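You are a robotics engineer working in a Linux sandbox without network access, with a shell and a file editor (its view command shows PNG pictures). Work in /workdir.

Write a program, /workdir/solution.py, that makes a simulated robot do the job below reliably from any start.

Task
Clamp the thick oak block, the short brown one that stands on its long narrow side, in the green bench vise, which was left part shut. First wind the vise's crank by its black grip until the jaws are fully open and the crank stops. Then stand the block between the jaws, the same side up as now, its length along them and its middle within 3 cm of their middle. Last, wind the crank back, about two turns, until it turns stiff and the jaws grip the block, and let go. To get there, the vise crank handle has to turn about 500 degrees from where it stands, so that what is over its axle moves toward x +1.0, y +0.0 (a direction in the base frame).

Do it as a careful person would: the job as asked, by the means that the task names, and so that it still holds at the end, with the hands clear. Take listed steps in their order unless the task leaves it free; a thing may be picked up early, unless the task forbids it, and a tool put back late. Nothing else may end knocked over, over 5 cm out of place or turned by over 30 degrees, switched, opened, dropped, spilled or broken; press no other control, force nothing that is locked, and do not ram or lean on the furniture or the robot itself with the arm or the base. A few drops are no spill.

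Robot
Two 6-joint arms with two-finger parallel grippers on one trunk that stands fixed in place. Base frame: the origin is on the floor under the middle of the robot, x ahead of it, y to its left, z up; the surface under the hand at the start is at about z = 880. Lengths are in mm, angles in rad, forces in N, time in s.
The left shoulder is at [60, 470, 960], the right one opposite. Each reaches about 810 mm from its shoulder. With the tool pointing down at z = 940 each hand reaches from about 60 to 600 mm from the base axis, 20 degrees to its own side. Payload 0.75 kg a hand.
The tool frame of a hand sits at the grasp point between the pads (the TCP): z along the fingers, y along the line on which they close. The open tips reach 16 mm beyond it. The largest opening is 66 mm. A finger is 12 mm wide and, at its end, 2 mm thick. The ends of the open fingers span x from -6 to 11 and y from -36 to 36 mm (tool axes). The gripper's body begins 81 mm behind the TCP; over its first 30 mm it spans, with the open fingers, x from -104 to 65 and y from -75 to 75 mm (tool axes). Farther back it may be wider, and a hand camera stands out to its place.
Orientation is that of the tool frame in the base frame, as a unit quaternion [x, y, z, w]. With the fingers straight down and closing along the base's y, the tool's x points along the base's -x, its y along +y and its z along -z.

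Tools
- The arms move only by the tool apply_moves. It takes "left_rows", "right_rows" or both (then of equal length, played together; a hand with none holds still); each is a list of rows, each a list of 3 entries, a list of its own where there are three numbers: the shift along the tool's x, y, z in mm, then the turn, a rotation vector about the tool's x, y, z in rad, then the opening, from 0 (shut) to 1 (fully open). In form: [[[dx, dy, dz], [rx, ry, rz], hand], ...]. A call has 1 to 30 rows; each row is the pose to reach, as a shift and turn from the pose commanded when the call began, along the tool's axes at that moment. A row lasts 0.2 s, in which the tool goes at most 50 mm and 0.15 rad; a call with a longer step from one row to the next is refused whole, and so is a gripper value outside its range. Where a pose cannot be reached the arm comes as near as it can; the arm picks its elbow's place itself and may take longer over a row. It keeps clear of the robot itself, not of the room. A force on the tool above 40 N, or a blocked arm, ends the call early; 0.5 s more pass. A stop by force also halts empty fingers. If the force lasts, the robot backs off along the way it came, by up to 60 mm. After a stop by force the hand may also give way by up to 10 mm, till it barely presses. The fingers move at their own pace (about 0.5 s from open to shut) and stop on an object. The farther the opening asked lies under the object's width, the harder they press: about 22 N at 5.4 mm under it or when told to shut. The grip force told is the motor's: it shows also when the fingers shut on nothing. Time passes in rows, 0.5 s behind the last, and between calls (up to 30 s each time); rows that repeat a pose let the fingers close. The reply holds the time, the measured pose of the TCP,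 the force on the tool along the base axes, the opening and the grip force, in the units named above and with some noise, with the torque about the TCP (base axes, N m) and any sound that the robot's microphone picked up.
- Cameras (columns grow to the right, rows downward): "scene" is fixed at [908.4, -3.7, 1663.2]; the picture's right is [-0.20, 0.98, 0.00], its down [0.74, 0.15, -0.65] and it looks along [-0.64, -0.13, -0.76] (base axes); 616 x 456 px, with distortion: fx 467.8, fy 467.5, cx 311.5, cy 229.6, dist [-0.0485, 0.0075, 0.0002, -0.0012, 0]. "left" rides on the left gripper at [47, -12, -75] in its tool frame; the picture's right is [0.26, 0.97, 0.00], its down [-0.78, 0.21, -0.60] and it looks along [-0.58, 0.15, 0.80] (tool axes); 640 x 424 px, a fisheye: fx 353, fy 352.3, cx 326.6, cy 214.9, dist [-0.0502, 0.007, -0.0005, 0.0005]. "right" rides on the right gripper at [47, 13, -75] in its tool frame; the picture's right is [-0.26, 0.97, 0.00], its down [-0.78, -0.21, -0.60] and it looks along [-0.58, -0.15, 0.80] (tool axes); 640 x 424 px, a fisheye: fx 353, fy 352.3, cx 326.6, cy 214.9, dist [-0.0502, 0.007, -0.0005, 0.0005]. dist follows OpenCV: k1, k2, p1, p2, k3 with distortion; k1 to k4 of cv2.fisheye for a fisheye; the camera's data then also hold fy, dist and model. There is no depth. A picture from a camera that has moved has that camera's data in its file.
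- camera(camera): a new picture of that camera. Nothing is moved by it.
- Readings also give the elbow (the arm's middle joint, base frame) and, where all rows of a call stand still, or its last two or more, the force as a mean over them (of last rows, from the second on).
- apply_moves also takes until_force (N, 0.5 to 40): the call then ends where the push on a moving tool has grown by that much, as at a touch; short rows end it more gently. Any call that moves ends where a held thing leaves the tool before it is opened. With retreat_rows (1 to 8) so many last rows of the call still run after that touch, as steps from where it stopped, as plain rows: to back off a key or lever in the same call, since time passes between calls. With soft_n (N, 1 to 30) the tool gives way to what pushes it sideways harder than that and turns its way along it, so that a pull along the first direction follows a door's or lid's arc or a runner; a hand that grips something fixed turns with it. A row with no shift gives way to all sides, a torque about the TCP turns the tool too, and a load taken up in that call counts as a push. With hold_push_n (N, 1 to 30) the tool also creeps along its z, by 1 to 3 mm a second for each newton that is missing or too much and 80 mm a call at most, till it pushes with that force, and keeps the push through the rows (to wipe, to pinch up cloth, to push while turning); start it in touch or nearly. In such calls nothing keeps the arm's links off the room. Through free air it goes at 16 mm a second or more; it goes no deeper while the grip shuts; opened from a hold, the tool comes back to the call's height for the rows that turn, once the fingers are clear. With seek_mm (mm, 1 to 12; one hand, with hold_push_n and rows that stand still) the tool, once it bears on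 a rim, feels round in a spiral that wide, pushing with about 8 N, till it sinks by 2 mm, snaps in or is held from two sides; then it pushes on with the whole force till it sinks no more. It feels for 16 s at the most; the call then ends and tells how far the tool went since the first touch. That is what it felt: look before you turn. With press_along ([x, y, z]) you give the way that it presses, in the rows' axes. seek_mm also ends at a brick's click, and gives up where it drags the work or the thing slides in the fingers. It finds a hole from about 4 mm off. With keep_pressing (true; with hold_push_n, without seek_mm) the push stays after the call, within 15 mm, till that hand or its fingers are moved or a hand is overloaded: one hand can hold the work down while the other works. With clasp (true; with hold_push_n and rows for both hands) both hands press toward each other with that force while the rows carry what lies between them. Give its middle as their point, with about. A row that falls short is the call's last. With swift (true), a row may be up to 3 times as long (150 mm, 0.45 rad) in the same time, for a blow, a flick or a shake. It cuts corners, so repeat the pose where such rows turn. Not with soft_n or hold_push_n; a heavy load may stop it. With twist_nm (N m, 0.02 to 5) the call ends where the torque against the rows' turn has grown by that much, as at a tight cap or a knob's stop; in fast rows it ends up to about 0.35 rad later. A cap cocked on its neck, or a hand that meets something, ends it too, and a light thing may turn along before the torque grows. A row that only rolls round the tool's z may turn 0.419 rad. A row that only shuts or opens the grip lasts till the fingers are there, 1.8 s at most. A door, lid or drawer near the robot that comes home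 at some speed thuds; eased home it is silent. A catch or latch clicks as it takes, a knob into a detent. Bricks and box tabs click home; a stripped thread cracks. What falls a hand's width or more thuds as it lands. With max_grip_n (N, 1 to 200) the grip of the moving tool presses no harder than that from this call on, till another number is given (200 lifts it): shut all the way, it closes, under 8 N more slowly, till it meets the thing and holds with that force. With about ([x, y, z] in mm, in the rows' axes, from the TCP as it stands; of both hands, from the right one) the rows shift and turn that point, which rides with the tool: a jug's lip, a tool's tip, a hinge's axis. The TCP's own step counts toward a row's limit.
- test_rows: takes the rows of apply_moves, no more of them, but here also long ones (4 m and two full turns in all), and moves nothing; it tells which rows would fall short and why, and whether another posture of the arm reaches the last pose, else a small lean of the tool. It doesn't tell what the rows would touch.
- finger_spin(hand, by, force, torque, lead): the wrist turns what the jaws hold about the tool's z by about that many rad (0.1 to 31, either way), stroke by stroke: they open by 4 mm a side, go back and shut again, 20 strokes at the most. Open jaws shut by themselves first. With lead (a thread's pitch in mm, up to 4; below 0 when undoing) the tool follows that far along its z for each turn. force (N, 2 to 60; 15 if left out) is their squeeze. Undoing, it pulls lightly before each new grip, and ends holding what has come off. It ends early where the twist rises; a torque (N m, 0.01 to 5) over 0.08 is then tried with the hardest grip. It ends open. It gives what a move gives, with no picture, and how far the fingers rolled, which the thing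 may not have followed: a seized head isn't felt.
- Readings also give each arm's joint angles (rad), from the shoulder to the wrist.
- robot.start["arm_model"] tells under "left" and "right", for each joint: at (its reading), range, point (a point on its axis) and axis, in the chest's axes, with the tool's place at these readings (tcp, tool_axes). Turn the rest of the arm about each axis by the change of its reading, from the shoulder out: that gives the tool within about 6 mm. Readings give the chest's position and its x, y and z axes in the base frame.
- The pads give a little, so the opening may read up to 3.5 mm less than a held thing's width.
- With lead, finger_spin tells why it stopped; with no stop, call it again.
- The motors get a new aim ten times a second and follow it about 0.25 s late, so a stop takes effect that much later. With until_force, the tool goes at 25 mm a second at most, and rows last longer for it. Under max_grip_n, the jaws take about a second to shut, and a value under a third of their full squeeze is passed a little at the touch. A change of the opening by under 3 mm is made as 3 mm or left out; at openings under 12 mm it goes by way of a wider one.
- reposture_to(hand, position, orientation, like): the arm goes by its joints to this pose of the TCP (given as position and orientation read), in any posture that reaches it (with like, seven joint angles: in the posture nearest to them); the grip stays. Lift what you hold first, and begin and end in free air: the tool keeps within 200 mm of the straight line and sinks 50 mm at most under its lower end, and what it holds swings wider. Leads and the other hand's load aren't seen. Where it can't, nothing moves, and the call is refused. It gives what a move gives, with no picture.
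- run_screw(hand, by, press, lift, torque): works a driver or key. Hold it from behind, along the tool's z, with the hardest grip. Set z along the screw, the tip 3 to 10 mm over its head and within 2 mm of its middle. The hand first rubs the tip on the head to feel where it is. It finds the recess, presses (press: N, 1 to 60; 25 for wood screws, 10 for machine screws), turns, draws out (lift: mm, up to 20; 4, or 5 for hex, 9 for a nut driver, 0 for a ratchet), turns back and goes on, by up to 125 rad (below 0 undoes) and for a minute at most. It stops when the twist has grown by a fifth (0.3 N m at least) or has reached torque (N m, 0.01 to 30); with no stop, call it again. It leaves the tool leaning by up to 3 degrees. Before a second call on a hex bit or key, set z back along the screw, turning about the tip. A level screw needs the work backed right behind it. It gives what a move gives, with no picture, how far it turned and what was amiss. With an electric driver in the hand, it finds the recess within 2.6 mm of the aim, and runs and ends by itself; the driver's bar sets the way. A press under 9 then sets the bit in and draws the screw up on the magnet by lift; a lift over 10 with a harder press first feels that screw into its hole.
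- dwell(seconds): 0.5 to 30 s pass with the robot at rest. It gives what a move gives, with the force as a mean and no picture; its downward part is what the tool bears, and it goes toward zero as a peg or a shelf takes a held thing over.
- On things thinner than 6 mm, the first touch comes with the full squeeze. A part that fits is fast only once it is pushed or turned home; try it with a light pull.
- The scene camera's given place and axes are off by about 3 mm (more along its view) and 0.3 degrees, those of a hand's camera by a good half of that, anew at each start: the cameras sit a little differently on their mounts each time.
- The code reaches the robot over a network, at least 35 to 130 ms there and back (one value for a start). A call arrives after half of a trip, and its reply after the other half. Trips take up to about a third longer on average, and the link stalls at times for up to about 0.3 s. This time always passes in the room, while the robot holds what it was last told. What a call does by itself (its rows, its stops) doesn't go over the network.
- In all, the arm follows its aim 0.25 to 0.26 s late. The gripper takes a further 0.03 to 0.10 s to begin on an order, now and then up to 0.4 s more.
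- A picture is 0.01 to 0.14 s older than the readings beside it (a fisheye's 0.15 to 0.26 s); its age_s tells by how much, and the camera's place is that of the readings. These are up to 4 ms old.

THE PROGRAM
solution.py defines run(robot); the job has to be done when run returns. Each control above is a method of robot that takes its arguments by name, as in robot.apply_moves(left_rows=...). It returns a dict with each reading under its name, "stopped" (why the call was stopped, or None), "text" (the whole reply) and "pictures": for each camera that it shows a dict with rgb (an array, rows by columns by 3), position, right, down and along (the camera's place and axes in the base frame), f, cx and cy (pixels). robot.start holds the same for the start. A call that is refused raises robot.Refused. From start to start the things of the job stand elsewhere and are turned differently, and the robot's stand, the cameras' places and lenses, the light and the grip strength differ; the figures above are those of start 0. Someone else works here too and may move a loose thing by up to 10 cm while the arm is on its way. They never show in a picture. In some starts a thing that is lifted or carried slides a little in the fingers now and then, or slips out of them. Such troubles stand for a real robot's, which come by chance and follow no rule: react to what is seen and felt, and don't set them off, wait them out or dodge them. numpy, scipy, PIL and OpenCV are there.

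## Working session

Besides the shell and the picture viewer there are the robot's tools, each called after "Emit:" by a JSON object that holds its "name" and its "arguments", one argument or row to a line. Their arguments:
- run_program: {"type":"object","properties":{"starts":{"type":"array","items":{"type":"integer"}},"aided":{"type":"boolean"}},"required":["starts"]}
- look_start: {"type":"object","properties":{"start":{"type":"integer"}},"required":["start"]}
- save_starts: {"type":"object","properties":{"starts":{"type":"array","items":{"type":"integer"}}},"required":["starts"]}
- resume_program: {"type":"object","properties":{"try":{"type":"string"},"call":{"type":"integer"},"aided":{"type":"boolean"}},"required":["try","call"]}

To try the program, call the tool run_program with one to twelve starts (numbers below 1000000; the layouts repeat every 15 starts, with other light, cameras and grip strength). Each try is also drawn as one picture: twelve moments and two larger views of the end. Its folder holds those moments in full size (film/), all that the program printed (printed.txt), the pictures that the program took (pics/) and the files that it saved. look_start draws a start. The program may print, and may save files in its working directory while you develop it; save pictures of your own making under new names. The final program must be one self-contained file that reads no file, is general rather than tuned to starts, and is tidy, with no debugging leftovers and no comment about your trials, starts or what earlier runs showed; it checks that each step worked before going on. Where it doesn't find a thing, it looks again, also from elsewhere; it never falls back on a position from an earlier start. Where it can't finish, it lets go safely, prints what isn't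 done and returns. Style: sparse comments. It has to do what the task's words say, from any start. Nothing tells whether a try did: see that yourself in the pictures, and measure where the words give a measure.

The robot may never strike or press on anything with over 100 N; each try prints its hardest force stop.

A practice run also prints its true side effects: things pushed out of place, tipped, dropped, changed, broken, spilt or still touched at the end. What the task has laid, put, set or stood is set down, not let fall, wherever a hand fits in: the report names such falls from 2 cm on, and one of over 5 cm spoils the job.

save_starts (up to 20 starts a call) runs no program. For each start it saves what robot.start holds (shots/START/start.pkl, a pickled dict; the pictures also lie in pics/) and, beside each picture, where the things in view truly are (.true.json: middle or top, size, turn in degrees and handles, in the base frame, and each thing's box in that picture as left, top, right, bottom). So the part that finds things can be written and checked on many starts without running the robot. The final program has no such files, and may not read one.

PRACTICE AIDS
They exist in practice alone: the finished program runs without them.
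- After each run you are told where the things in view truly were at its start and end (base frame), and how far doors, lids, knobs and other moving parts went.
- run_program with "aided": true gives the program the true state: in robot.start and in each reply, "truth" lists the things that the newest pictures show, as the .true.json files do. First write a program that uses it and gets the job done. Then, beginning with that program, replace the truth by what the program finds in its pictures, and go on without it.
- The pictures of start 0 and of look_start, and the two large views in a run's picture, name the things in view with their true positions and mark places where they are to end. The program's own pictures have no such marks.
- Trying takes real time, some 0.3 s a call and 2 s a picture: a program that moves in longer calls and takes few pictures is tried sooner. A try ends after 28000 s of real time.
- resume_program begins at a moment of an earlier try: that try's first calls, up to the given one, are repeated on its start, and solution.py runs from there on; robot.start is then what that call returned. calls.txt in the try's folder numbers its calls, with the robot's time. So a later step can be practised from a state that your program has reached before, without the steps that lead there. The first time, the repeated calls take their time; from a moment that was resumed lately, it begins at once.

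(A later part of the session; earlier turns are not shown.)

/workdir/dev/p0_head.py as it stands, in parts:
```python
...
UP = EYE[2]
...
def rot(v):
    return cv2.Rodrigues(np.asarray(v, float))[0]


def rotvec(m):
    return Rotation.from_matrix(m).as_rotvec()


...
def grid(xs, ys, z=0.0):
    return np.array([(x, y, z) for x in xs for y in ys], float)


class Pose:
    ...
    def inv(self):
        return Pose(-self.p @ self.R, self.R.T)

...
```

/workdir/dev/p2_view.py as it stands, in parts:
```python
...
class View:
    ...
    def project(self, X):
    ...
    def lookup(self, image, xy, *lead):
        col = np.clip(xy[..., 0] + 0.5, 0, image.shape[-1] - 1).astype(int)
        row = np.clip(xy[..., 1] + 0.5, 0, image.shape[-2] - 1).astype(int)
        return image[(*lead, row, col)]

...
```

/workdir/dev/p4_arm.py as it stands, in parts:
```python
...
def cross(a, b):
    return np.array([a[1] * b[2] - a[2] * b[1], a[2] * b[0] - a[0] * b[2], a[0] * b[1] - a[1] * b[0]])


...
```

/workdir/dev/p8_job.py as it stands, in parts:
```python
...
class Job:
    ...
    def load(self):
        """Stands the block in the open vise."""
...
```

View /workdir/pics/m.png

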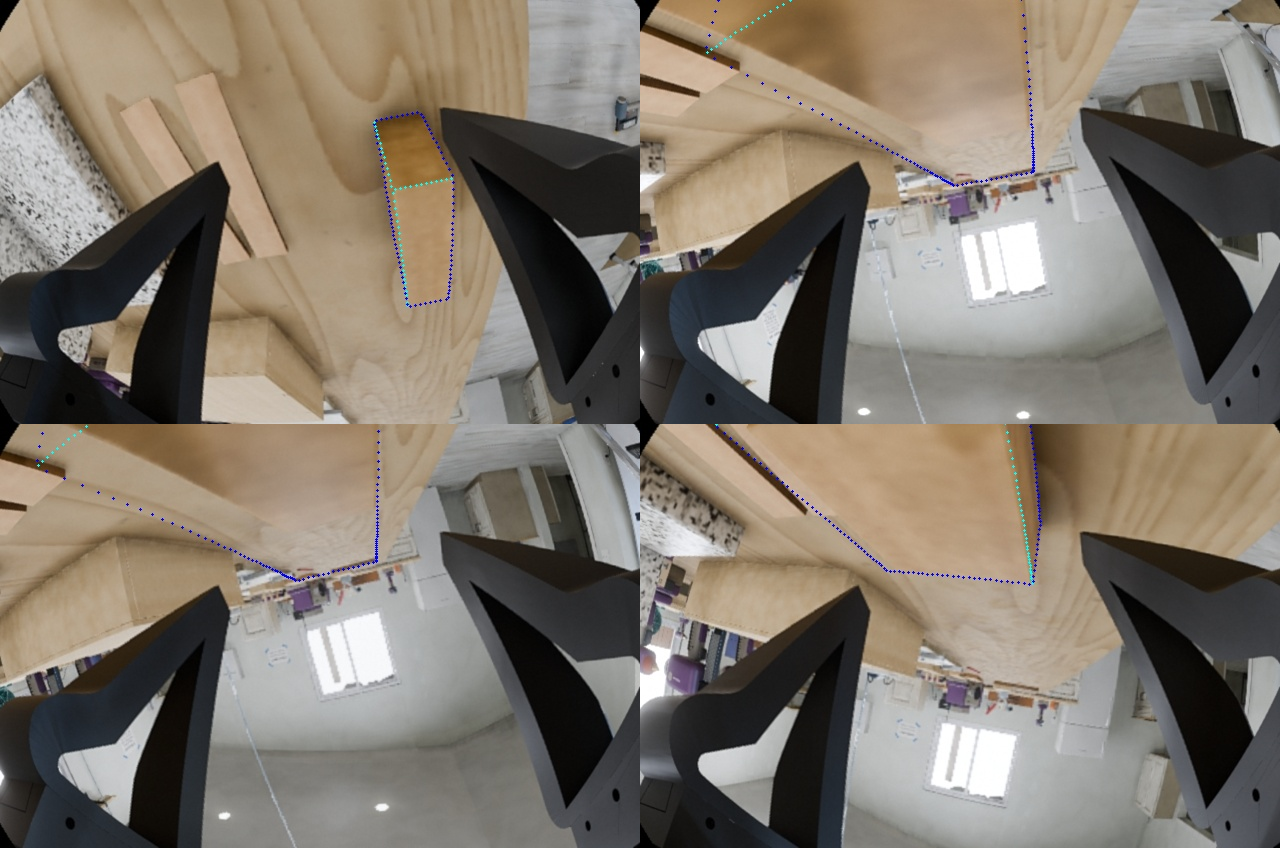

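```bash
cd /workdir/dev; cat > t39.py <<'EOF'
from dv import *
import re
num=r'[-+]?\d+\.?\d*'
cases=[]
for f in sorted(glob.glob('../runs/0[1-9][0-9]_start*/log.txt')):
    tilt=None; prev=None
    for l in open(f):
        if l.startswith('plan merit'):
            t=l.split(); prev=None
            tilt=(t[3],float(t[4])) if len(t)==11 else None
        elif l.startswith('  block') and tilt:
            t=l.split(); n=int(t[1]); v=[float(x) for x in re.findall(num,l.split('wood')[1].split('true')[0])]
            m,c=float(t[6]),float(t[8]); P=Pose(v[1:4],rot(np.radians(v[4:7])))
            if prev is not None:
                d=(P.p-prev.p); ax=prev.R[:,0]*np.sign(prev.R[0,0])
                r=np.degrees(rotvec(P.R@prev.R.T)); side=np.cross(UP,ax)
                cases.append((f.split('/')[2],n,tilt,prev,P))
                print(f.split('/')[2],n,tilt,'m %.2f c %.2f'%(m,c),'d',np.array([d@ax,d@side,d[2]]),'r',np.array([r@ax,r@side,r[2]]))
            prev=P
pickle.dump([(a,b,c,(d.p,d.R),(e.p,e.R)) for a,b,c,d,e in cases],open('closeups.pkl','wb'))
EOF
OMP_NUM_THREADS=1 python3 t39.py | sort -k4,4 -s | cut -c1-130
```

```text
012_start4 82 ('left', 0.0) m 0.55 c 0.83 d [-0.9 -0.9  0.6] r [-0.2 -1.5  0.5]
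012_start4 115 ('left', 0.0) m 0.57 c 0.90 d [ 2.2 -0.   1.6] r [ 0.1 -0.3  0.3]
012_start4 150 ('left', 0.0) m 0.57 c 0.88 d [ 2.  -0.2  2. ] r [-0.1 -0.1  0. ]
012_start4 183 ('left', 0.0) m 0.59 c 0.90 d [1.8 0.3 1.5] r [0.2 0.  0.2]
012_start4 216 ('left', 0.0) m 0.59 c 0.88 d [-0.4 -0.2  0.2] r [-0.  -1.3  0.4]
012_start4 247 ('left', 0.0) m 0.60 c 0.88 d [ 0.8 -0.1  0.9] r [-0.  -0.8  0.3]
013_start19 11 ('left', 0.0) m 0.70 c 0.90 d [-0.3 -1.1 -0.3] r [ 0.1 -0.8  0.3]
013_start19 14 ('left', 0.0) m 0.72 c 0.90 d [-0.  -0.2 -1.2] r [ 0.3 -0.5  0.2]
012_start3 15 ('right', 10.0) m 0.44 c 0.67 d [ 0.  12.7 -0.9] r [0.8 0.7 2.2]
012_start3 16 ('right', 10.0) m 0.45 c 0.67 d [ 3.6 -1.2 -0.3] r [-0.1  2.4 -1. ]
031_start63 15 ('right', 10.0) m 0.55 c 0.87 d [ 0.3 11.7 -0.9] r [ 1.8 -1.4  2.6]
031_start63 16 ('right', 10.0) m 0.55 c 0.90 d [-0.3  0.8  0.4] r [ 0.3 -0.3  0.4]
032_start68 14 ('right', 10.0) m 0.53 c 0.77 d [-0.1  1.7 -1.2] r [-0.4 -0.4  0.6]
032_start78 10 ('right', 10.0) m 0.43 c 0.66 d [-0.5 11.3 -1.1] r [-0.5 -1.   2. ]
032_start78 11 ('right', 10.0) m 0.44 c 0.71 d [0.1 0.1 0.9] r [-0.3  0.1  0.1]
054_start86 20 ('left', 10.0) m 0.40 c 0.53 d [-1.4  1.1 -1.2] r [0.8 0.4 0. ]
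013_start23 13 ('right', 15.0) m 0.56 c 0.87 d [ 2.6 -0.3 -1.1] r [-1.2 -0.9  1. ]
029_start49 13 ('left', 15.0) m 0.39 c 0.50 d [ 1.3 -4.1  2. ] r [-0.1 -0.2  1. ]
029_start49 14 ('left', 15.0) m 0.39 c 0.50 d [ 0.5  0.  -0.3] r [ 0.1 -0.  -0.2]
030_start53 14 ('right', 15.0) m 0.50 c 0.74 d [-0.2  2.1 -0.1] r [ 0.1 -0.2  0.5]
033_start64 12 ('left', 15.0) m 0.39 c 0.52 d [ 1.9 -2.5  1. ] r [-0.2 -0.2  1.1]
053_start79 13 ('left', 15.0) m 0.46 c 0.78 d [ 2.9 -4.   0.4] r [0.  0.3 0.8]
054_start83 10 ('right', 15.0) m 0.50 c 0.80 d [ 0.   0.2 -0.9] r [-0.6 -1.   0.8]
013_start22 10 ('right', 25.0) m 0.56 c 0.75 d [ 0.6 -3.4  0.8] r [-0.6  0.3 -0.2]
016_start45 10 ('right', 25.0) m 0.60 c 0.74 d [ 0.4 -4.8  2.4] r [-0.8 -0.4  0.1]
016_start45 11 ('right', 25.0) m 0.58 c 0.75 d [-0.4 -0.1  0.1] r [ 0.2  0.1 -0.1]
030_start52 10 ('right', 25.0) m 0.53 c 0.70 d [ 2.8 -2.8  2.6] r [-0.8 -0.1 -0.3]
030_start60 10 ('right', 25.0) m 0.45 c 0.56 d [-1.4 -4.9  0.7] r [-1.2  0.2  0.6]
030_start60 11 ('right', 25.0) m 0.40 c 0.52 d [ 3.3 -0.4 -2.3] r [-0.1  0.3 -1. ]
033_start67 10 ('right', 25.0) m 0.43 c 0.63 d [ 3.8 -2.3 -1.5] r [ 0.2 -0.2 -0.4]
033_start75 10 ('right', 25.0) m 0.44 c 0.54 d [ 0.2 -2.7 -0.5] r [-0.6 -0.9  0.4]
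054_start82 12 ('right', 25.0) m 0.51 c 0.72 d [ 6.8 -4.   0.5] r [-0.8  1.7 -1.2]
054_start86 12 ('left', 25.0) m 0.44 c 0.67 d [ 12.4  -0.1 -10.4] r [ 1.  -1.2  1.1]
054_start90 12 ('right', 25.0) m 0.45 c 0.70 d [ 3.  -5.  -2.1] r [-0.9  2.1 -0.3]
054_start90 13 ('right', 25.0) m 0.47 c 0.82 d [ 0.6 -0.1 -0.2] r [-0.1  0.4  0.1]
033_start71 11 ('left', 30.0) m 0.45 c 0.67 d [-0.   1.6  2.4] r [ 0.6 -0.1 -0.2]
012_start11 13 ('left', 35.0) m 0.42 c 0.61 d [1.3 0.9 3.3] r [0.9 0.6 0.2]
013_start24 10 ('right', 35.0) m 0.60 c 0.69 d [ 0.1 -3.9  1.8] r [-0.5 -0.2 -0.5]
013_start27 10 ('right', 35.0) m 0.43 c 0.45 d [ 8.8  3.  10.6] r [-1.2 -2.7 -0.4]
016_start42 10 ('right', 35.0) m 0.36 c 0.28 d [7.2 4.1 8.8] r [ 0.2 -2.8 -0.2]
016_start44 33 ('left', 35.0) m 0.55 c 0.66 d [-23.1  -0.3  -1. ] r [0.1 0.8 0.7]
030_start54 10 ('right', 35.0) m 0.57 c 0.74 d [-0.1 -4.2  0.5] r [-0.3 -0.2 -0.2]
030_start54 11 ('right', 35.0) m 0.55 c 0.71 d [1.7 0.5 0.7] r [ 0.2  0.5 -0.3]
030_start56 11 ('left', 35.0) m 0.42 c 0.58 d [-2.   0.2  2.3] r [ 0.8 -0.2  0. ]
030_start57 11 ('right', 35.0) m 0.43 c 0.39 d [-0.   3.6  8.8] r [-0.1 -2.1 -0.5]
033_start66 10 ('right', 35.0) m 0.41 c 0.60 d [ 4.5 -1.9 -0.5] r [-1.2 -0.4 -0.7]
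033_start69 10 ('right', 35.0) m 0.49 c 0.54 d [-0.4 -3.9  0.6] r [-0.4 -0.   0.2]
033_start72 10 ('right', 35.0) m 0.54 c 0.75 d [-2.2  5.5  1.3] r [ 0.6 -0.   0.8]
033_start72 11 ('right', 35.0) m 0.48 c 0.52 d [ 5.8 -1.1  5.9] r [ 0.1 -2.8 -0.9]
033_start72 18 ('right', 35.0) m 0.60 c 0.84 d [-2.1  5.9  0.5] r [ 0.5 -0.1  0.7]
033_start72 19 ('right', 35.0) m 0.57 c 0.79 d [-1.4 -0.1  0.3] r [ 0.1 -0.2  0.1]
034_start69 10 ('right', 35.0) m 0.47 c 0.55 d [-1.3 -2.5  0.8] r [-0.  -0.2  0.4]
036_start69 3 ('right', 35.0) m 0.49 c 0.60 d [ 3.  -0.9  1.5] r [-0.8 -0.  -0.1]
051_start69 7 ('right', 35.0) m 0.46 c 0.57 d [-1.2 -3.6  0.8] r [-0.4 -0.   0.3]
054_start84 11 ('right', 35.0) m 0.42 c 0.53 d [ 4.6 -3.8  1.6] r [-0.1  1.2 -1. ]
054_start87 10 ('right', 35.0) m 0.40 c 0.42 d [ 7.6  4.7 13. ] r [ 1.3 -3.6  0.3]
054_start87 11 ('right', 35.0) m 0.43 c 0.45 d [10.8  0.3 -1.3] r [-0.6  1.4 -0.7]
013_start20 10 ('right', 40.0) m 0.55 c 0.64 d [-2.2  2.5  2.2] r [ 0.  -0.3  1.1]
013_start21 11 ('right', 40.0) m 0.39 c 0.40 d [ 4.6 -0.3  3.2] r [-0.8  1.4 -0.4]
013_start21 14 ('right', 40.0) m 0.43 c 0.48 d [-0.3 -1.2  3.6] r [-1.4 -0.   0.5]
015_start41 12 ('left', 40.0) m 0.36 c 0.48 d [3.3 2.4 0.2] r [0.5 1.6 1. ]
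030_start50 10 ('right', 40.0) m 0.42 c 0.54 d [-2.2  2.5  1.1] r [0.3 0.3 1.2]
030_start51 10 ('right', 40.0) m 0.45 c 0.61 d [ 1.4 -0.8  1.7] r [-1.1  1.1 -0.2]
032_start65 10 ('right', 40.0) m 0.48 c 0.84 d [3.3 2.2 0.8] r [-0.2  0.9  0.4]
054_start80 10 ('right', 40.0) m 0.46 c 0.52 d [-3.7  2.3  0.5] r [-0.   0.4  1.2]
054_start80 19 ('right', 40.0) m 0.44 c 0.51 d [-1.8  4.4  1.9] r [0.6 0.2 1.2]
054_start80 20 ('right', 40.0) m 0.46 c 0.56 d [ 0.3 -0.7 -0.3] r [-0.7 -0.1  0.1]
054_start81 10 ('right', 40.0) m 0.27 c 0.17 d [-0.1 -0.8  0.5] r [-1.   0.4  0.2]
054_start81 18 ('right', 40.0) m 0.28 c 0.16 d [0.5 0.8 0.8] r [-0.1  0.3  0.2]
013_start26 12 ('left', 45.0) m 0.50 c 0.68 d [-0.3 -0.4  6.2] r [ 0.8 -0.9  0. ]
014_start26 12 ('left', 45.0) m 0.50 c 0.69 d [-0.8 -0.1  5.8] r [ 0.8 -0.6  0.1]
016_start40 10 ('right', 45.0) m 0.47 c 0.57 d [1.7 3.3 0.3] r [0.5 0.1 0.2]
030_start55 10 ('right', 45.0) m 0.43 c 0.50 d [6.6 2.6 0.1] r [-1.3  0.3  0.3]
033_start70 10 ('right', 45.0) m 0.47 c 0.63 d [3.8 2.3 3.3] r [ 1.  0. -0.]
054_start85 10 ('right', 45.0) m 0.49 c 0.60 d [3.5 2.1 2.9] r [ 0.4 -0.3  0.1]
012_start4 14 ('left', 5.0) m 0.40 c 0.57 d [ 4.2 -5.1  1. ] r [-0.2  0.7  0. ]
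012_start4 15 ('left', 5.0) m 0.39 c 0.54 d [-2.6 -0.1  1.7] r [ 0.4 -1.1  0.2]
012_start4 48 ('left', 5.0) m 0.42 c 0.63 d [ 4.5 -5.3  0. ] r [-0.1  1.  -0.2]
012_start4 49 ('left', 5.0) m 0.38 c 0.50 d [-2.7 -0.6  1.9] r [ 0.2 -1.   0.2]
016_start48 11 ('right', 5.0) m 0.48 c 0.74 d [ 4.2  5.5 -1.1] r [-2.1  0.6  1.1]
016_start48 12 ('right', 5.0) m 0.50 c 0.76 d [ 1.2 -0.5  0.2] r [-1.2  0.  -0.2]
016_start48 19 ('right', 5.0) m 0.50 c 0.84 d [ 3.6  5.4 -1.4] r [-2.5  0.3  1.3]
016_start48 20 ('right', 5.0) m 0.50 c 0.75 d [ 1.6 -1.2 -0.5] r [-1.3 -1.4 -0.6]
017_start48 4 ('right', 5.0) m 0.47 c 0.69 d [ 1.1  5.1 -1.5] r [-2.4 -1.   1.6]
017_start48 5 ('right', 5.0) m 0.47 c 0.73 d [0.7 0.  0.8] r [-0.9 -1.8  0. ]
012_start1 12 ('left', 50.0) m 0.46 c 0.34 d [1.3 3.2 4. ] r [ 0.8  0.1 -1.3]
012_start10 10 ('right', 50.0) m 0.55 c 0.62 d [4.6 2.5 2.6] r [ 0.3 -0.1  0.3]
016_start43 11 ('right', 50.0) m 0.48 c 0.69 d [-4.1  4.4  3.5] r [0.7 0.  1.1]
016_start43 12 ('right', 50.0) m 0.45 c 0.67 d [-0.5 -0.3 -2.5] r [-0.3  0.6 -0.2]
016_start47 11 ('right', 50.0) m 0.40 c 0.47 d [ 5.1 -6.4  1.9] r [-0.3  0.6 -1.1]
016_start47 12 ('right', 50.0) m 0.40 c 0.41 d [0.4 0.7 0.6] r [ 0.  -0.4  0.2]
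030_start61 12 ('left', 50.0) m 0.42 c 0.57 d [-6.1  3.  -1.3] r [ 1.1 -0.3 -0.8]
032_start62 10 ('right', 50.0) m 0.34 c 0.60 d [ 1.1 -5.6  1.8] r [ 0.9  0.  -1. ]
032_start62 11 ('right', 50.0) m 0.33 c 0.22 d [-1.2 -0.1 -0.1] r [-0.3 -0.8 -0. ]
033_start73 10 ('right', 50.0) m 0.49 c 0.57 d [-3.3  2.8 -0.2] r [0.2 0.6 1.6]
033_start77 11 ('right', 50.0) m 0.55 c 0.55 d [ 5.  -8.4 -0.5] r [-1.1  0.3 -2.1]
033_start77 12 ('right', 50.0) m 0.56 c 0.62 d [1.8 0.  0.1] r [ 0.2  0.  -0.1]
012_start14 10 ('left', 55.0) m 0.40 c 0.32 d [-3.1 -0.   6. ] r [0.4 0.2 1.8]
012_start14 15 ('left', 55.0) m 0.39 c 0.26 d [1.7 0.8 3.1] r [0.9 0.2 1.7]
016_start44 10 ('left', 55.0) m 0.40 c 0.39 d [ 6.2 -1.4  2.3] r [-1.1 -0.3  1.6]
016_start46 12 ('left', 55.0) m 0.51 c 0.73 d [-1.1  1.9  0.4] r [ 0.6  0.5 -0.8]
017_start44 3 ('left', 55.0) m 0.42 c 0.26 d [-0.2 -0.6  4.2] r [-1.  -0.   1.6]
030_start58 10 ('right', 55.0) m 0.50 c 0.65 d [-5.   2.9 -1.8] r [-0.1  0.5  1.1]
030_start59 10 ('left', 55.0) m 0.39 c 0.25 d [0.3 0.2 4.7] r [ 0.2 -0.   1.8]
033_start74 10 ('left', 55.0) m 0.50 c 0.75 d [5.5 0.5 3.6] r [1.8 0.1 1.5]
033_start76 12 ('left', 55.0) m 0.43 c 0.56 d [-1.1  3.   4.5] r [ 0.5  0.3 -1.4]
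052_start44 7 ('left', 55.0) m 0.37 c 0.32 d [ 6.1 -2.2  2.8] r [-1.1 -0.2  1.8]
052_start44 10 ('left', 55.0) m 0.42 c 0.87 d [ 5.1 -2.1  2.4] r [-0.6 -0.5  1.5]
054_start88 10 ('right', 55.0) m 0.32 c 0.26 d [10.8  4.2 10.2] r [ 2.6 -5.2  1.5]
054_start88 11 ('right', 55.0) m 0.30 c 0.11 d [ 7.7 -1.4  1.6] r [-0.   0.7 -0.5]
054_start89 10 ('left', 55.0) m 0.36 c 0.15 d [-2.2  2.5  5. ] r [ 0.6 -0.2  1.5]
054_start91 12 ('left', 55.0) m 0.45 c 0.65 d [-0.7  1.2 -0.8] r [ 1.   0.6 -0.9]
016_start44 53 ('left', 60.0) m 0.31 c 0.33 d [0.4 0.9 0.7] r [ 0.6 -0.7 -4.4]
016_start44 20 ('right', 65.0) m 0.35 c 0.53 d [ 2.6 -7.1  3.7] r [ 2.   5.5 -1.8]
016_start44 21 ('right', 65.0) m 0.34 c 0.55 d [ 5.  -6.6  9.2] r [-0.1  0.8 -0.5]
016_start44 27 ('right', 65.0) m 0.20 c 0.11 d [ 5.  10.1 10. ] r [3.3 1.6 5.3]
```

```bash
cd /workdir/runs; python3 -c "
import cv2,numpy as np,pickle
L=[('054_start87',9,'right'),('054_start87',10,'right'),('054_start87',11,'right'),('030_start57',10,'right'),('030_start57',11,'right'),('033_start72',11,'right'),('054_start86',11,'left'),('054_start86',12,'left'),('054_start89',10,'left')]
ims=[cv2.resize(cv2.imread(f'{d}/o{n:03d}_{s}.jpg'),None,fx=.8,fy=.8,interpolation=cv2.INTER_AREA) for d,n,s in L]
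cv2.imwrite('/workdir/pics/m.png',np.vstack([np.hstack(ims[i:i+3]) for i in (0,3,6)]))
"; for d in 054_start87 054_start86 054_start81 054_start80; do grep -E "^  block|grasp off|carry|dangling|fold|^  held" $d/log.txt | cut -c1-170 | awk '/held/{h++; if(h>1) next} {print}'; echo; done
```

```text
  block 9 right s 50.4 m 0.57 c 1.78 n 114 wood 1.00 [ 668.6 -280.6  920.7] [-0.8 -1.  -2.1] true None None
  block 10 right s 23.0 m 0.40 c 0.42 n 88 wood 1.00 [ 676.1 -276.2  933.7] [ 0.4 -4.6 -1.8] true None None
  block 11 right s 24.6 m 0.43 c 0.45 n 84 wood 1.00 [ 687.  -276.2  932.4] [-0.2 -3.2 -2.5] true None None
grasp off [ 2.  -0.4  2.1] [ 687.  -276.2  932.4] [ 0.4  0.7  0.9 -0.3  0.9  0.5] lead [ 1.7 -3.5 -3.7]
dangling False 65.72 68.52
carry [ 0.4  0.2 -4.7] [ 3.5 -4.5 14.4] [ 0.4  0.7  0.8 -0.3  1.   0.5] [-7.5 -1.9 -4.7] 37.6 None
dangling False 70.6 76.28
carry [ 1.5 -0.4 -1. ] [-8.3 -5.4 25.6] [ 0.5  0.4  1.  -0.4  1.2  0.6] [18.6  9.3  0.7] 37.6 None
dangling False 74.92 79.64
carry [-1.5 -1.4  1.8] [-5.1 -6.9 16.6] [ 0.8  0.   1.4 -0.5  1.2  0.9] [14.7 14.4  3.2] 37.6 None
dangling False 77.04 78.0
  held 16 left m 0.54 c 1.91 n 101 w 1.00 rel [ -3.4  18.7 197.2] [-1.9 -1.2  2.1] true None None sd [0.8 1.2 0.5] [0.5 0.7 0.3] moved [-17.8  -2.3 -10.1]

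  block 11 left s 44.1 m 0.45 c 1.35 n 136 wood 1.00 [599.4 257.6 927.1] [-0.5  1.3 42. ] true None None
  block 12 left s 23.2 m 0.44 c 0.67 n 81 wood 1.00 [608.5 265.6 916.7] [ 0.9  0.5 43.1] true None None
grasp off [ 0.1 -0.1 -2.6] [608.5 265.6 916.7] [ 0.5  0.8  0.8 -0.4  1.5  1.3] lead [1.  1.8 0.6]
dangling False 102.88 94.36
fold [ 0.5  0.7  0.7 -0.4  1.6  1.2] [-26.   14.   67.6] [-6.3  4.3 -4.5]
carry [-13.7   7.3  37.6] [0. 0. 0.] [ 0.5  0.7  0.7 -0.4  1.6  1.2] [-6.3  4.3 -4.5] 0.0 None
  block 19 left s 43.0 m 0.53 c 1.07 n 110 wood 1.00 [591.8 281.9 918.6] [ 1.6 -1.9 39. ] true None None
  block 20 left s 22.5 m 0.40 c 0.53 n 80 wood 1.00 [590.1 281.9 917.4] [ 2.2 -1.3 39. ] true None None
grasp off [0.5 1.  0.7] [590.1 281.9 917.4] [ 0.4  0.7  0.8 -0.2  1.5  1.1] lead [-0.7 -1.7 -6.1]
dangling False 106.84 96.24
carry [-1.1 -0.   4.1] [-1.   0.4 18.3] [ 0.4  0.7  0.8 -0.2  1.6  1.1] [ 30.8 -14.4   2.2] 37.6 None
dangling False 102.52 95.68
carry [-1.2 -0.6  1.3] [-3.8  3.  14.1] [ 0.4  0.4  0.8 -0.2  1.8  1. ] [ 7.7 -4.5 -5.4] 37.6 None
dangling False 98.4 91.96
carry [-0.3  1.3  3.4] [-1.9  3.  10.4] [ 0.8  0.3  1.  -0.2  1.7  1.6] [ 16.5 -17.6   9.4] 37.6 None
dangling False 97.08 95.04
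  held 25 right m 0.54 c 1.04 n 62 w 1.00 rel [ 16.   -5.6 213.4] [ 1.7 11.5  5.1] true None None sd [3.1 4.7 1.1] [0.5 1.  1.2] moved [-2.2  8.4  5.1]

  block 9 right s 37.1 m 0.44 c 1.52 n 119 wood 1.00 [ 677.2 -254.9  922.4] [-2.5 -1.1  2.8] true None None
  block 10 right s 11.9 m 0.27 c 0.17 n 80 wood 1.00 [ 677.1 -255.7  922.9] [-3.5 -0.7  3. ] true None None
grasp off [ 0.1  0.7 -1.4] [ 677.1 -255.7  922.9] [ 0.4  0.7  1.  -0.4  0.8  0.5] lead [-0.8 -0.1 -4.4]
dangling False 83.0 93.12
carry [-1.1  0.4  6.1] [0. 0. 0.] [ 0.4  0.7  1.  -0.4  0.9  0.5] [-15.7  -7.7  -5.4] 0.0 None
  block 17 right s 38.3 m 0.46 c 1.58 n 115 wood 1.00 [ 676.9 -255.6  923. ] [-2.6 -1.1  2.7] true None None
  block 18 right s 13.3 m 0.28 c 0.16 n 83 wood 1.00 [ 677.3 -254.8  923.8] [-2.7 -0.8  2.9] true None None
grasp off [-0.   0.5 -0. ] [ 677.3 -254.8  923.8] [ 0.4  0.7  1.  -0.4  0.8  0.5] lead [ -1.3  -0.  -12.2]
dangling False 87.6 94.24
carry [ 0.9 -0.1 -4.4] [-0.5 -1.1 30.8] [ 0.4  0.7  0.9 -0.4  0.9  0.5] [20.9 10.3 -5.3] 37.8 None
dangling False 93.4 102.48
carry [ 0.9  0.8 -5.3] [ 4.7 -0.4 -1.7] [ 0.6  0.3  1.2 -0.4  1.1  0.6] [-16.9 -11.6 -11.3] 37.8 None
dangling False 87.96 94.68
carry [-0.8 -0.8 -0.2] [ 0.9 -3.5  8.2] [ 1.  -0.1  1.7 -0.6  1.2  1.1] [ 9.  13.8  3.4] 37.8 None
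dangling False 97.24 105.32
  held 23 left m 0.51 c 1.64 n 105 w 1.00 rel [ -4.3  10.  199.2] [-0.1 -2.9 -3.7] true None None sd [1.3 0.7 0.4] [0.3 1.3 0.6] moved [-9.2 -3.4 -6.1]

  block 9 right s 42.3 m 0.49 c 1.53 n 116 wood 1.00 [ 682.  -244.6  921.3] [ -2.6   0.5 178.8] true None None
  block 10 right s 26.8 m 0.46 c 0.52 n 80 wood 1.00 [ 678.3 -242.2  921.8] [   2.    -0.6 -180. ] true None None
grasp off [ 0.4 -0.4  2.9] [ 678.3 -242.2  921.8] [ 0.4  0.7  1.  -0.4  0.8  0.6] lead [-1.5  1.6 -2.6]
dangling False 55.6 56.4
carry [-0.3  1.6 -5.4] [ 0.1 -3.1 37.3] [ 0.4  0.7  0.9 -0.4  0.9  0.6] [18.7 10.9 -4.3] 37.8 None
dangling True 8.88 52.92
  block 18 right s 42.5 m 0.49 c 1.57 n 116 wood 1.00 [ 677.8 -245.9  920.4] [-0.3 -1.3 -1. ] true None None
  block 19 right s 25.3 m 0.44 c 0.51 n 79 wood 1.00 [ 676.  -241.5  922.3] [ 0.3 -1.1  0.2] true None None
  block 20 right s 27.0 m 0.46 c 0.56 n 80 wood 1.00 [ 676.3 -242.2  922. ] [-0.4 -1.2  0.3] true None None
grasp off [0.3 0.9 0.2] [ 676.3 -242.2  922. ] [ 0.4  0.7  1.  -0.4  0.8  0.6] lead [-2.5  1.4 26.9]
dangling False 58.92 59.08
carry [-1.2  0.  -2.1] [ 0.1  0.4 40.9] [ 0.4  0.7  0.9 -0.4  0.9  0.6] [ 6.   2.8 -9.6] 37.5 None
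dangling False 56.96 55.24
carry [ 0.5  0.5 -2.2] [2.  1.9 7.4] [ 0.6  0.3  1.2 -0.4  1.1  0.6] [-18.6 -12.9 -14.8] 37.5 None
dangling False 60.12 55.0
carry [ 0.1  0.6 -0.6] [-3.9 -3.7  9.6] [ 0.9 -0.2  1.8 -0.6  1.2  1. ] [10.9 12.2  3.2] 37.5 None
dangling False 67.0 55.4
  held 25 left m 0.58 c 1.47 n 83 w 1.00 rel [ -4.9  -1.8 206.5] [ 0.6  0.6 -0.4] true None None sd [1.1 1.8 0.5] [0.5 0.7 0.4] moved [ 1.6 -5.5  1.6]
```

View /workdir/pics/m.png

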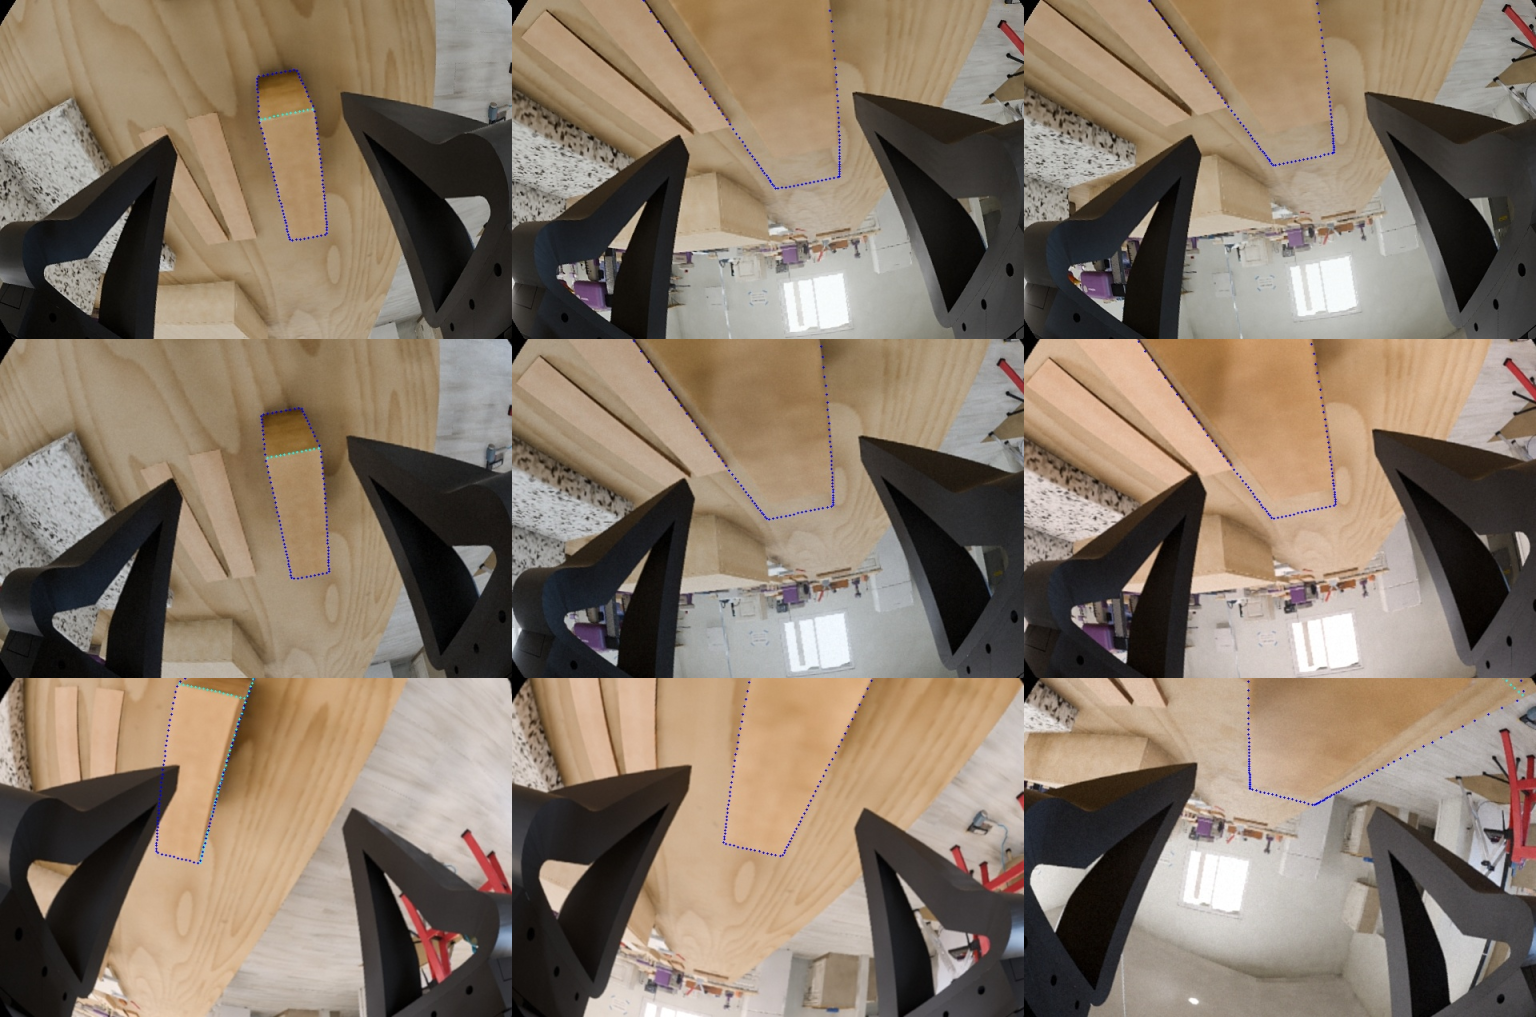

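```bash
cd /workdir/dev; cat > t40.py <<'EOF'
from dv import *
L=[('054_start87',10,'right'),('054_start88',10,'right'),('054_start89',10,'left'),('054_start81',10,'right'),('033_start72',11,'right'),('032_start62',11,'right'),('054_start86',11,'left'),('030_start59',10,'left'),('016_start42',10,'right')]
ims=[]
for d,n,s in L:
    K=pickle.load(open(f'../runs/{d}/k{n:03d}_{s}.pkl','rb')); rgb=K['reply']['pictures'][s]['rgb']
    r,g,b=np.moveaxis(np.log(cv2.GaussianBlur(rgb.astype(np.float32),(0,0),1.5)+8),2,0)
    h=(r-g)/np.maximum(r-b,0.1)
    m=np.median(h[20:80,330:400]); print(d,m, np.median((r-g)[20:80,330:400]),np.median((r-b)[20:80,330:400]))
    im=np.clip(128+(h-m)*1000,0,255).astype(np.uint8)[:280,:]
    ims.append(cv2.resize(im,None,fx=.8,fy=.8,interpolation=cv2.INTER_AREA))
cv2.imwrite('/workdir/pics/m.png',np.vstack([np.hstack(ims[i:i+3]) for i in (0,3,6)]))
EOF
OMP_NUM_THREADS=1 python3 t40.py
```

```text
054_start87 0.37829572 0.22595358 0.59948444
054_start88 0.43313426 0.16114902 0.3638351
054_start89 0.44589055 0.21308756 0.4795761
054_start81 0.4915288 0.351506 0.71461105
033_start72 0.42258167 0.2666247 0.62994885
032_start62 0.3490803 0.07670188 0.21947122
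054_start86 0.38879803 0.26070333 0.6724973
030_start59 0.39888257 0.25252342 0.6321244
016_start42 0.37204877 0.15516186 0.41654992
```

View /workdir/pics/m.png

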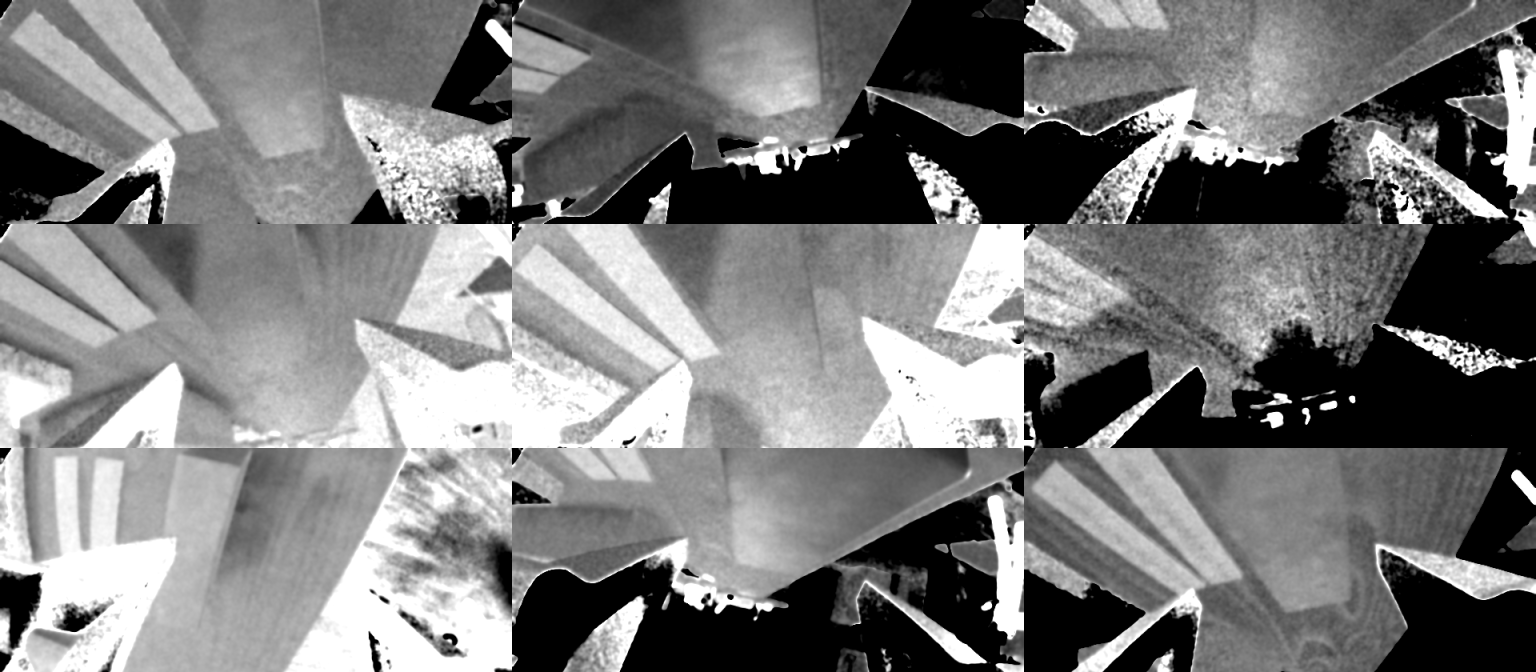

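```bash
cd /workdir/dev; cat > t41.py <<'EOF'
from dv import *
C=pickle.load(open('closeups.pkl','rb'))
by={}
for d,n,tilt,a,b in C:
    if d[:3] in('051','052','053','054'): by.setdefault(d,[]).append((n,tilt,Pose(*a),Pose(*b)))
ims=[]; out=[]
for d,items in by.items():
    groups=[]
    for it in items:
        if groups and it[0]==groups[-1][-1][0]+1: groups[-1].append(it)
        else: groups.append([it])
    for g in groups:
        side,tilt=g[0][1]; f=f'../runs/{d}/k{g[-1][0]+1:03d}_{side}.pkl'
        if not os.path.exists(f): continue
        K=pickle.load(open(f,'rb'))
        if not 30<K['arms'][side][3]<45: continue
        v=View(K['reply']['pictures'][side],side); pose=Pose(*K['arms'][side][:2]); mount=pose.inv()*v.pose
        z=np.arange(-40,18.,.5); P=np.column_stack([0*z+6,0*z-np.sign(mount.p[1])*19,z])
        red=v.lookup(cv2.blur(v.rgb[...,0].astype(np.float32)-v.rgb[...,2],(3,3)),v.project(pose(P)))
        i=np.argmax(red>red.max()*.45); E=pose(P[i])
        e=[42.5-b.inv()(E)[2] for b in (g[0][2],g[-1][3])]
        print(d,side,tilt,'z_edge',z[i],'top too high by: first %.1f close %.1f'%tuple(e),'max red',red.max().round())
        out.append((d,g[0][0],side,tilt,E))
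        im=v.rgb.copy()
        for b,c in ((g[0][2],(0,255,0)),(g[-1][3],(255,0,0))):
            for sy in (-19,19):
                for p in v.project(b(grid(np.arange(-40,71,3.),(sy,),42.5))): 
                    if np.abs(p).max()<2000: cv2.circle(im,tuple(p.round().astype(int)),1,c,-1)
        ims.append(cv2.resize(im[:380,120:520,::-1],None,fx=.75,fy=.75,interpolation=cv2.INTER_AREA))
pickle.dump(out,open('edges.pkl','wb'))
while len(ims)%5: ims.append(ims[0]*0)
cv2.imwrite('/workdir/pics/m.png',np.vstack([np.hstack(ims[i:i+5]) for i in range(0,len(ims),5)]))
EOF
OMP_NUM_THREADS=1 python3 t41.py
```

```text
051_start69 right 35.0 z_edge -17.0 top too high by: first -3.7 close -2.8 max red 68.0
052_start44 left 55.0 z_edge -40.0 top too high by: first -13.0 close -10.9 max red 53.0
053_start79 left 15.0 z_edge -13.0 top too high by: first -2.2 close -1.6 max red 96.0
054_start80 right 40.0 z_edge -14.5 top too high by: first -1.9 close -1.2 max red 56.0
054_start80 right 40.0 z_edge -15.5 top too high by: first -3.3 close -1.6 max red 61.0
054_start81 right 40.0 z_edge -19.0 top too high by: first -2.4 close -1.6 max red 88.0
054_start81 right 40.0 z_edge -14.5 top too high by: first -1.0 close -0.1 max red 91.0
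054_start82 right 25.0 z_edge -15.0 top too high by: first -3.1 close -1.9 max red 58.0
054_start83 right 15.0 z_edge -7.5 top too high by: first 1.3 close 0.5 max red 50.0
054_start84 right 35.0 z_edge -10.5 top too high by: first -2.7 close -0.9 max red 69.0
054_start85 right 45.0 z_edge -16.0 top too high by: first -4.9 close -2.1 max red 66.0
054_start86 left 25.0 z_edge -19.5 top too high by: first 4.7 close -5.4 max red 103.0
054_start86 left 10.0 z_edge -13.5 top too high by: first -4.1 close -5.0 max red 107.0
054_start87 right 35.0 z_edge -1.0 top too high by: first -2.8 close 8.3 max red 68.0
054_start89 left 55.0 z_edge -7.0 top too high by: first -1.4 close 3.7 max red 82.0
054_start90 right 25.0 z_edge -13.5 top too high by: first 0.5 close -1.1 max red 65.0
054_start91 left 55.0 z_edge 10.5 top too high by: first 20.5 close 20.0 max red 3.0
```

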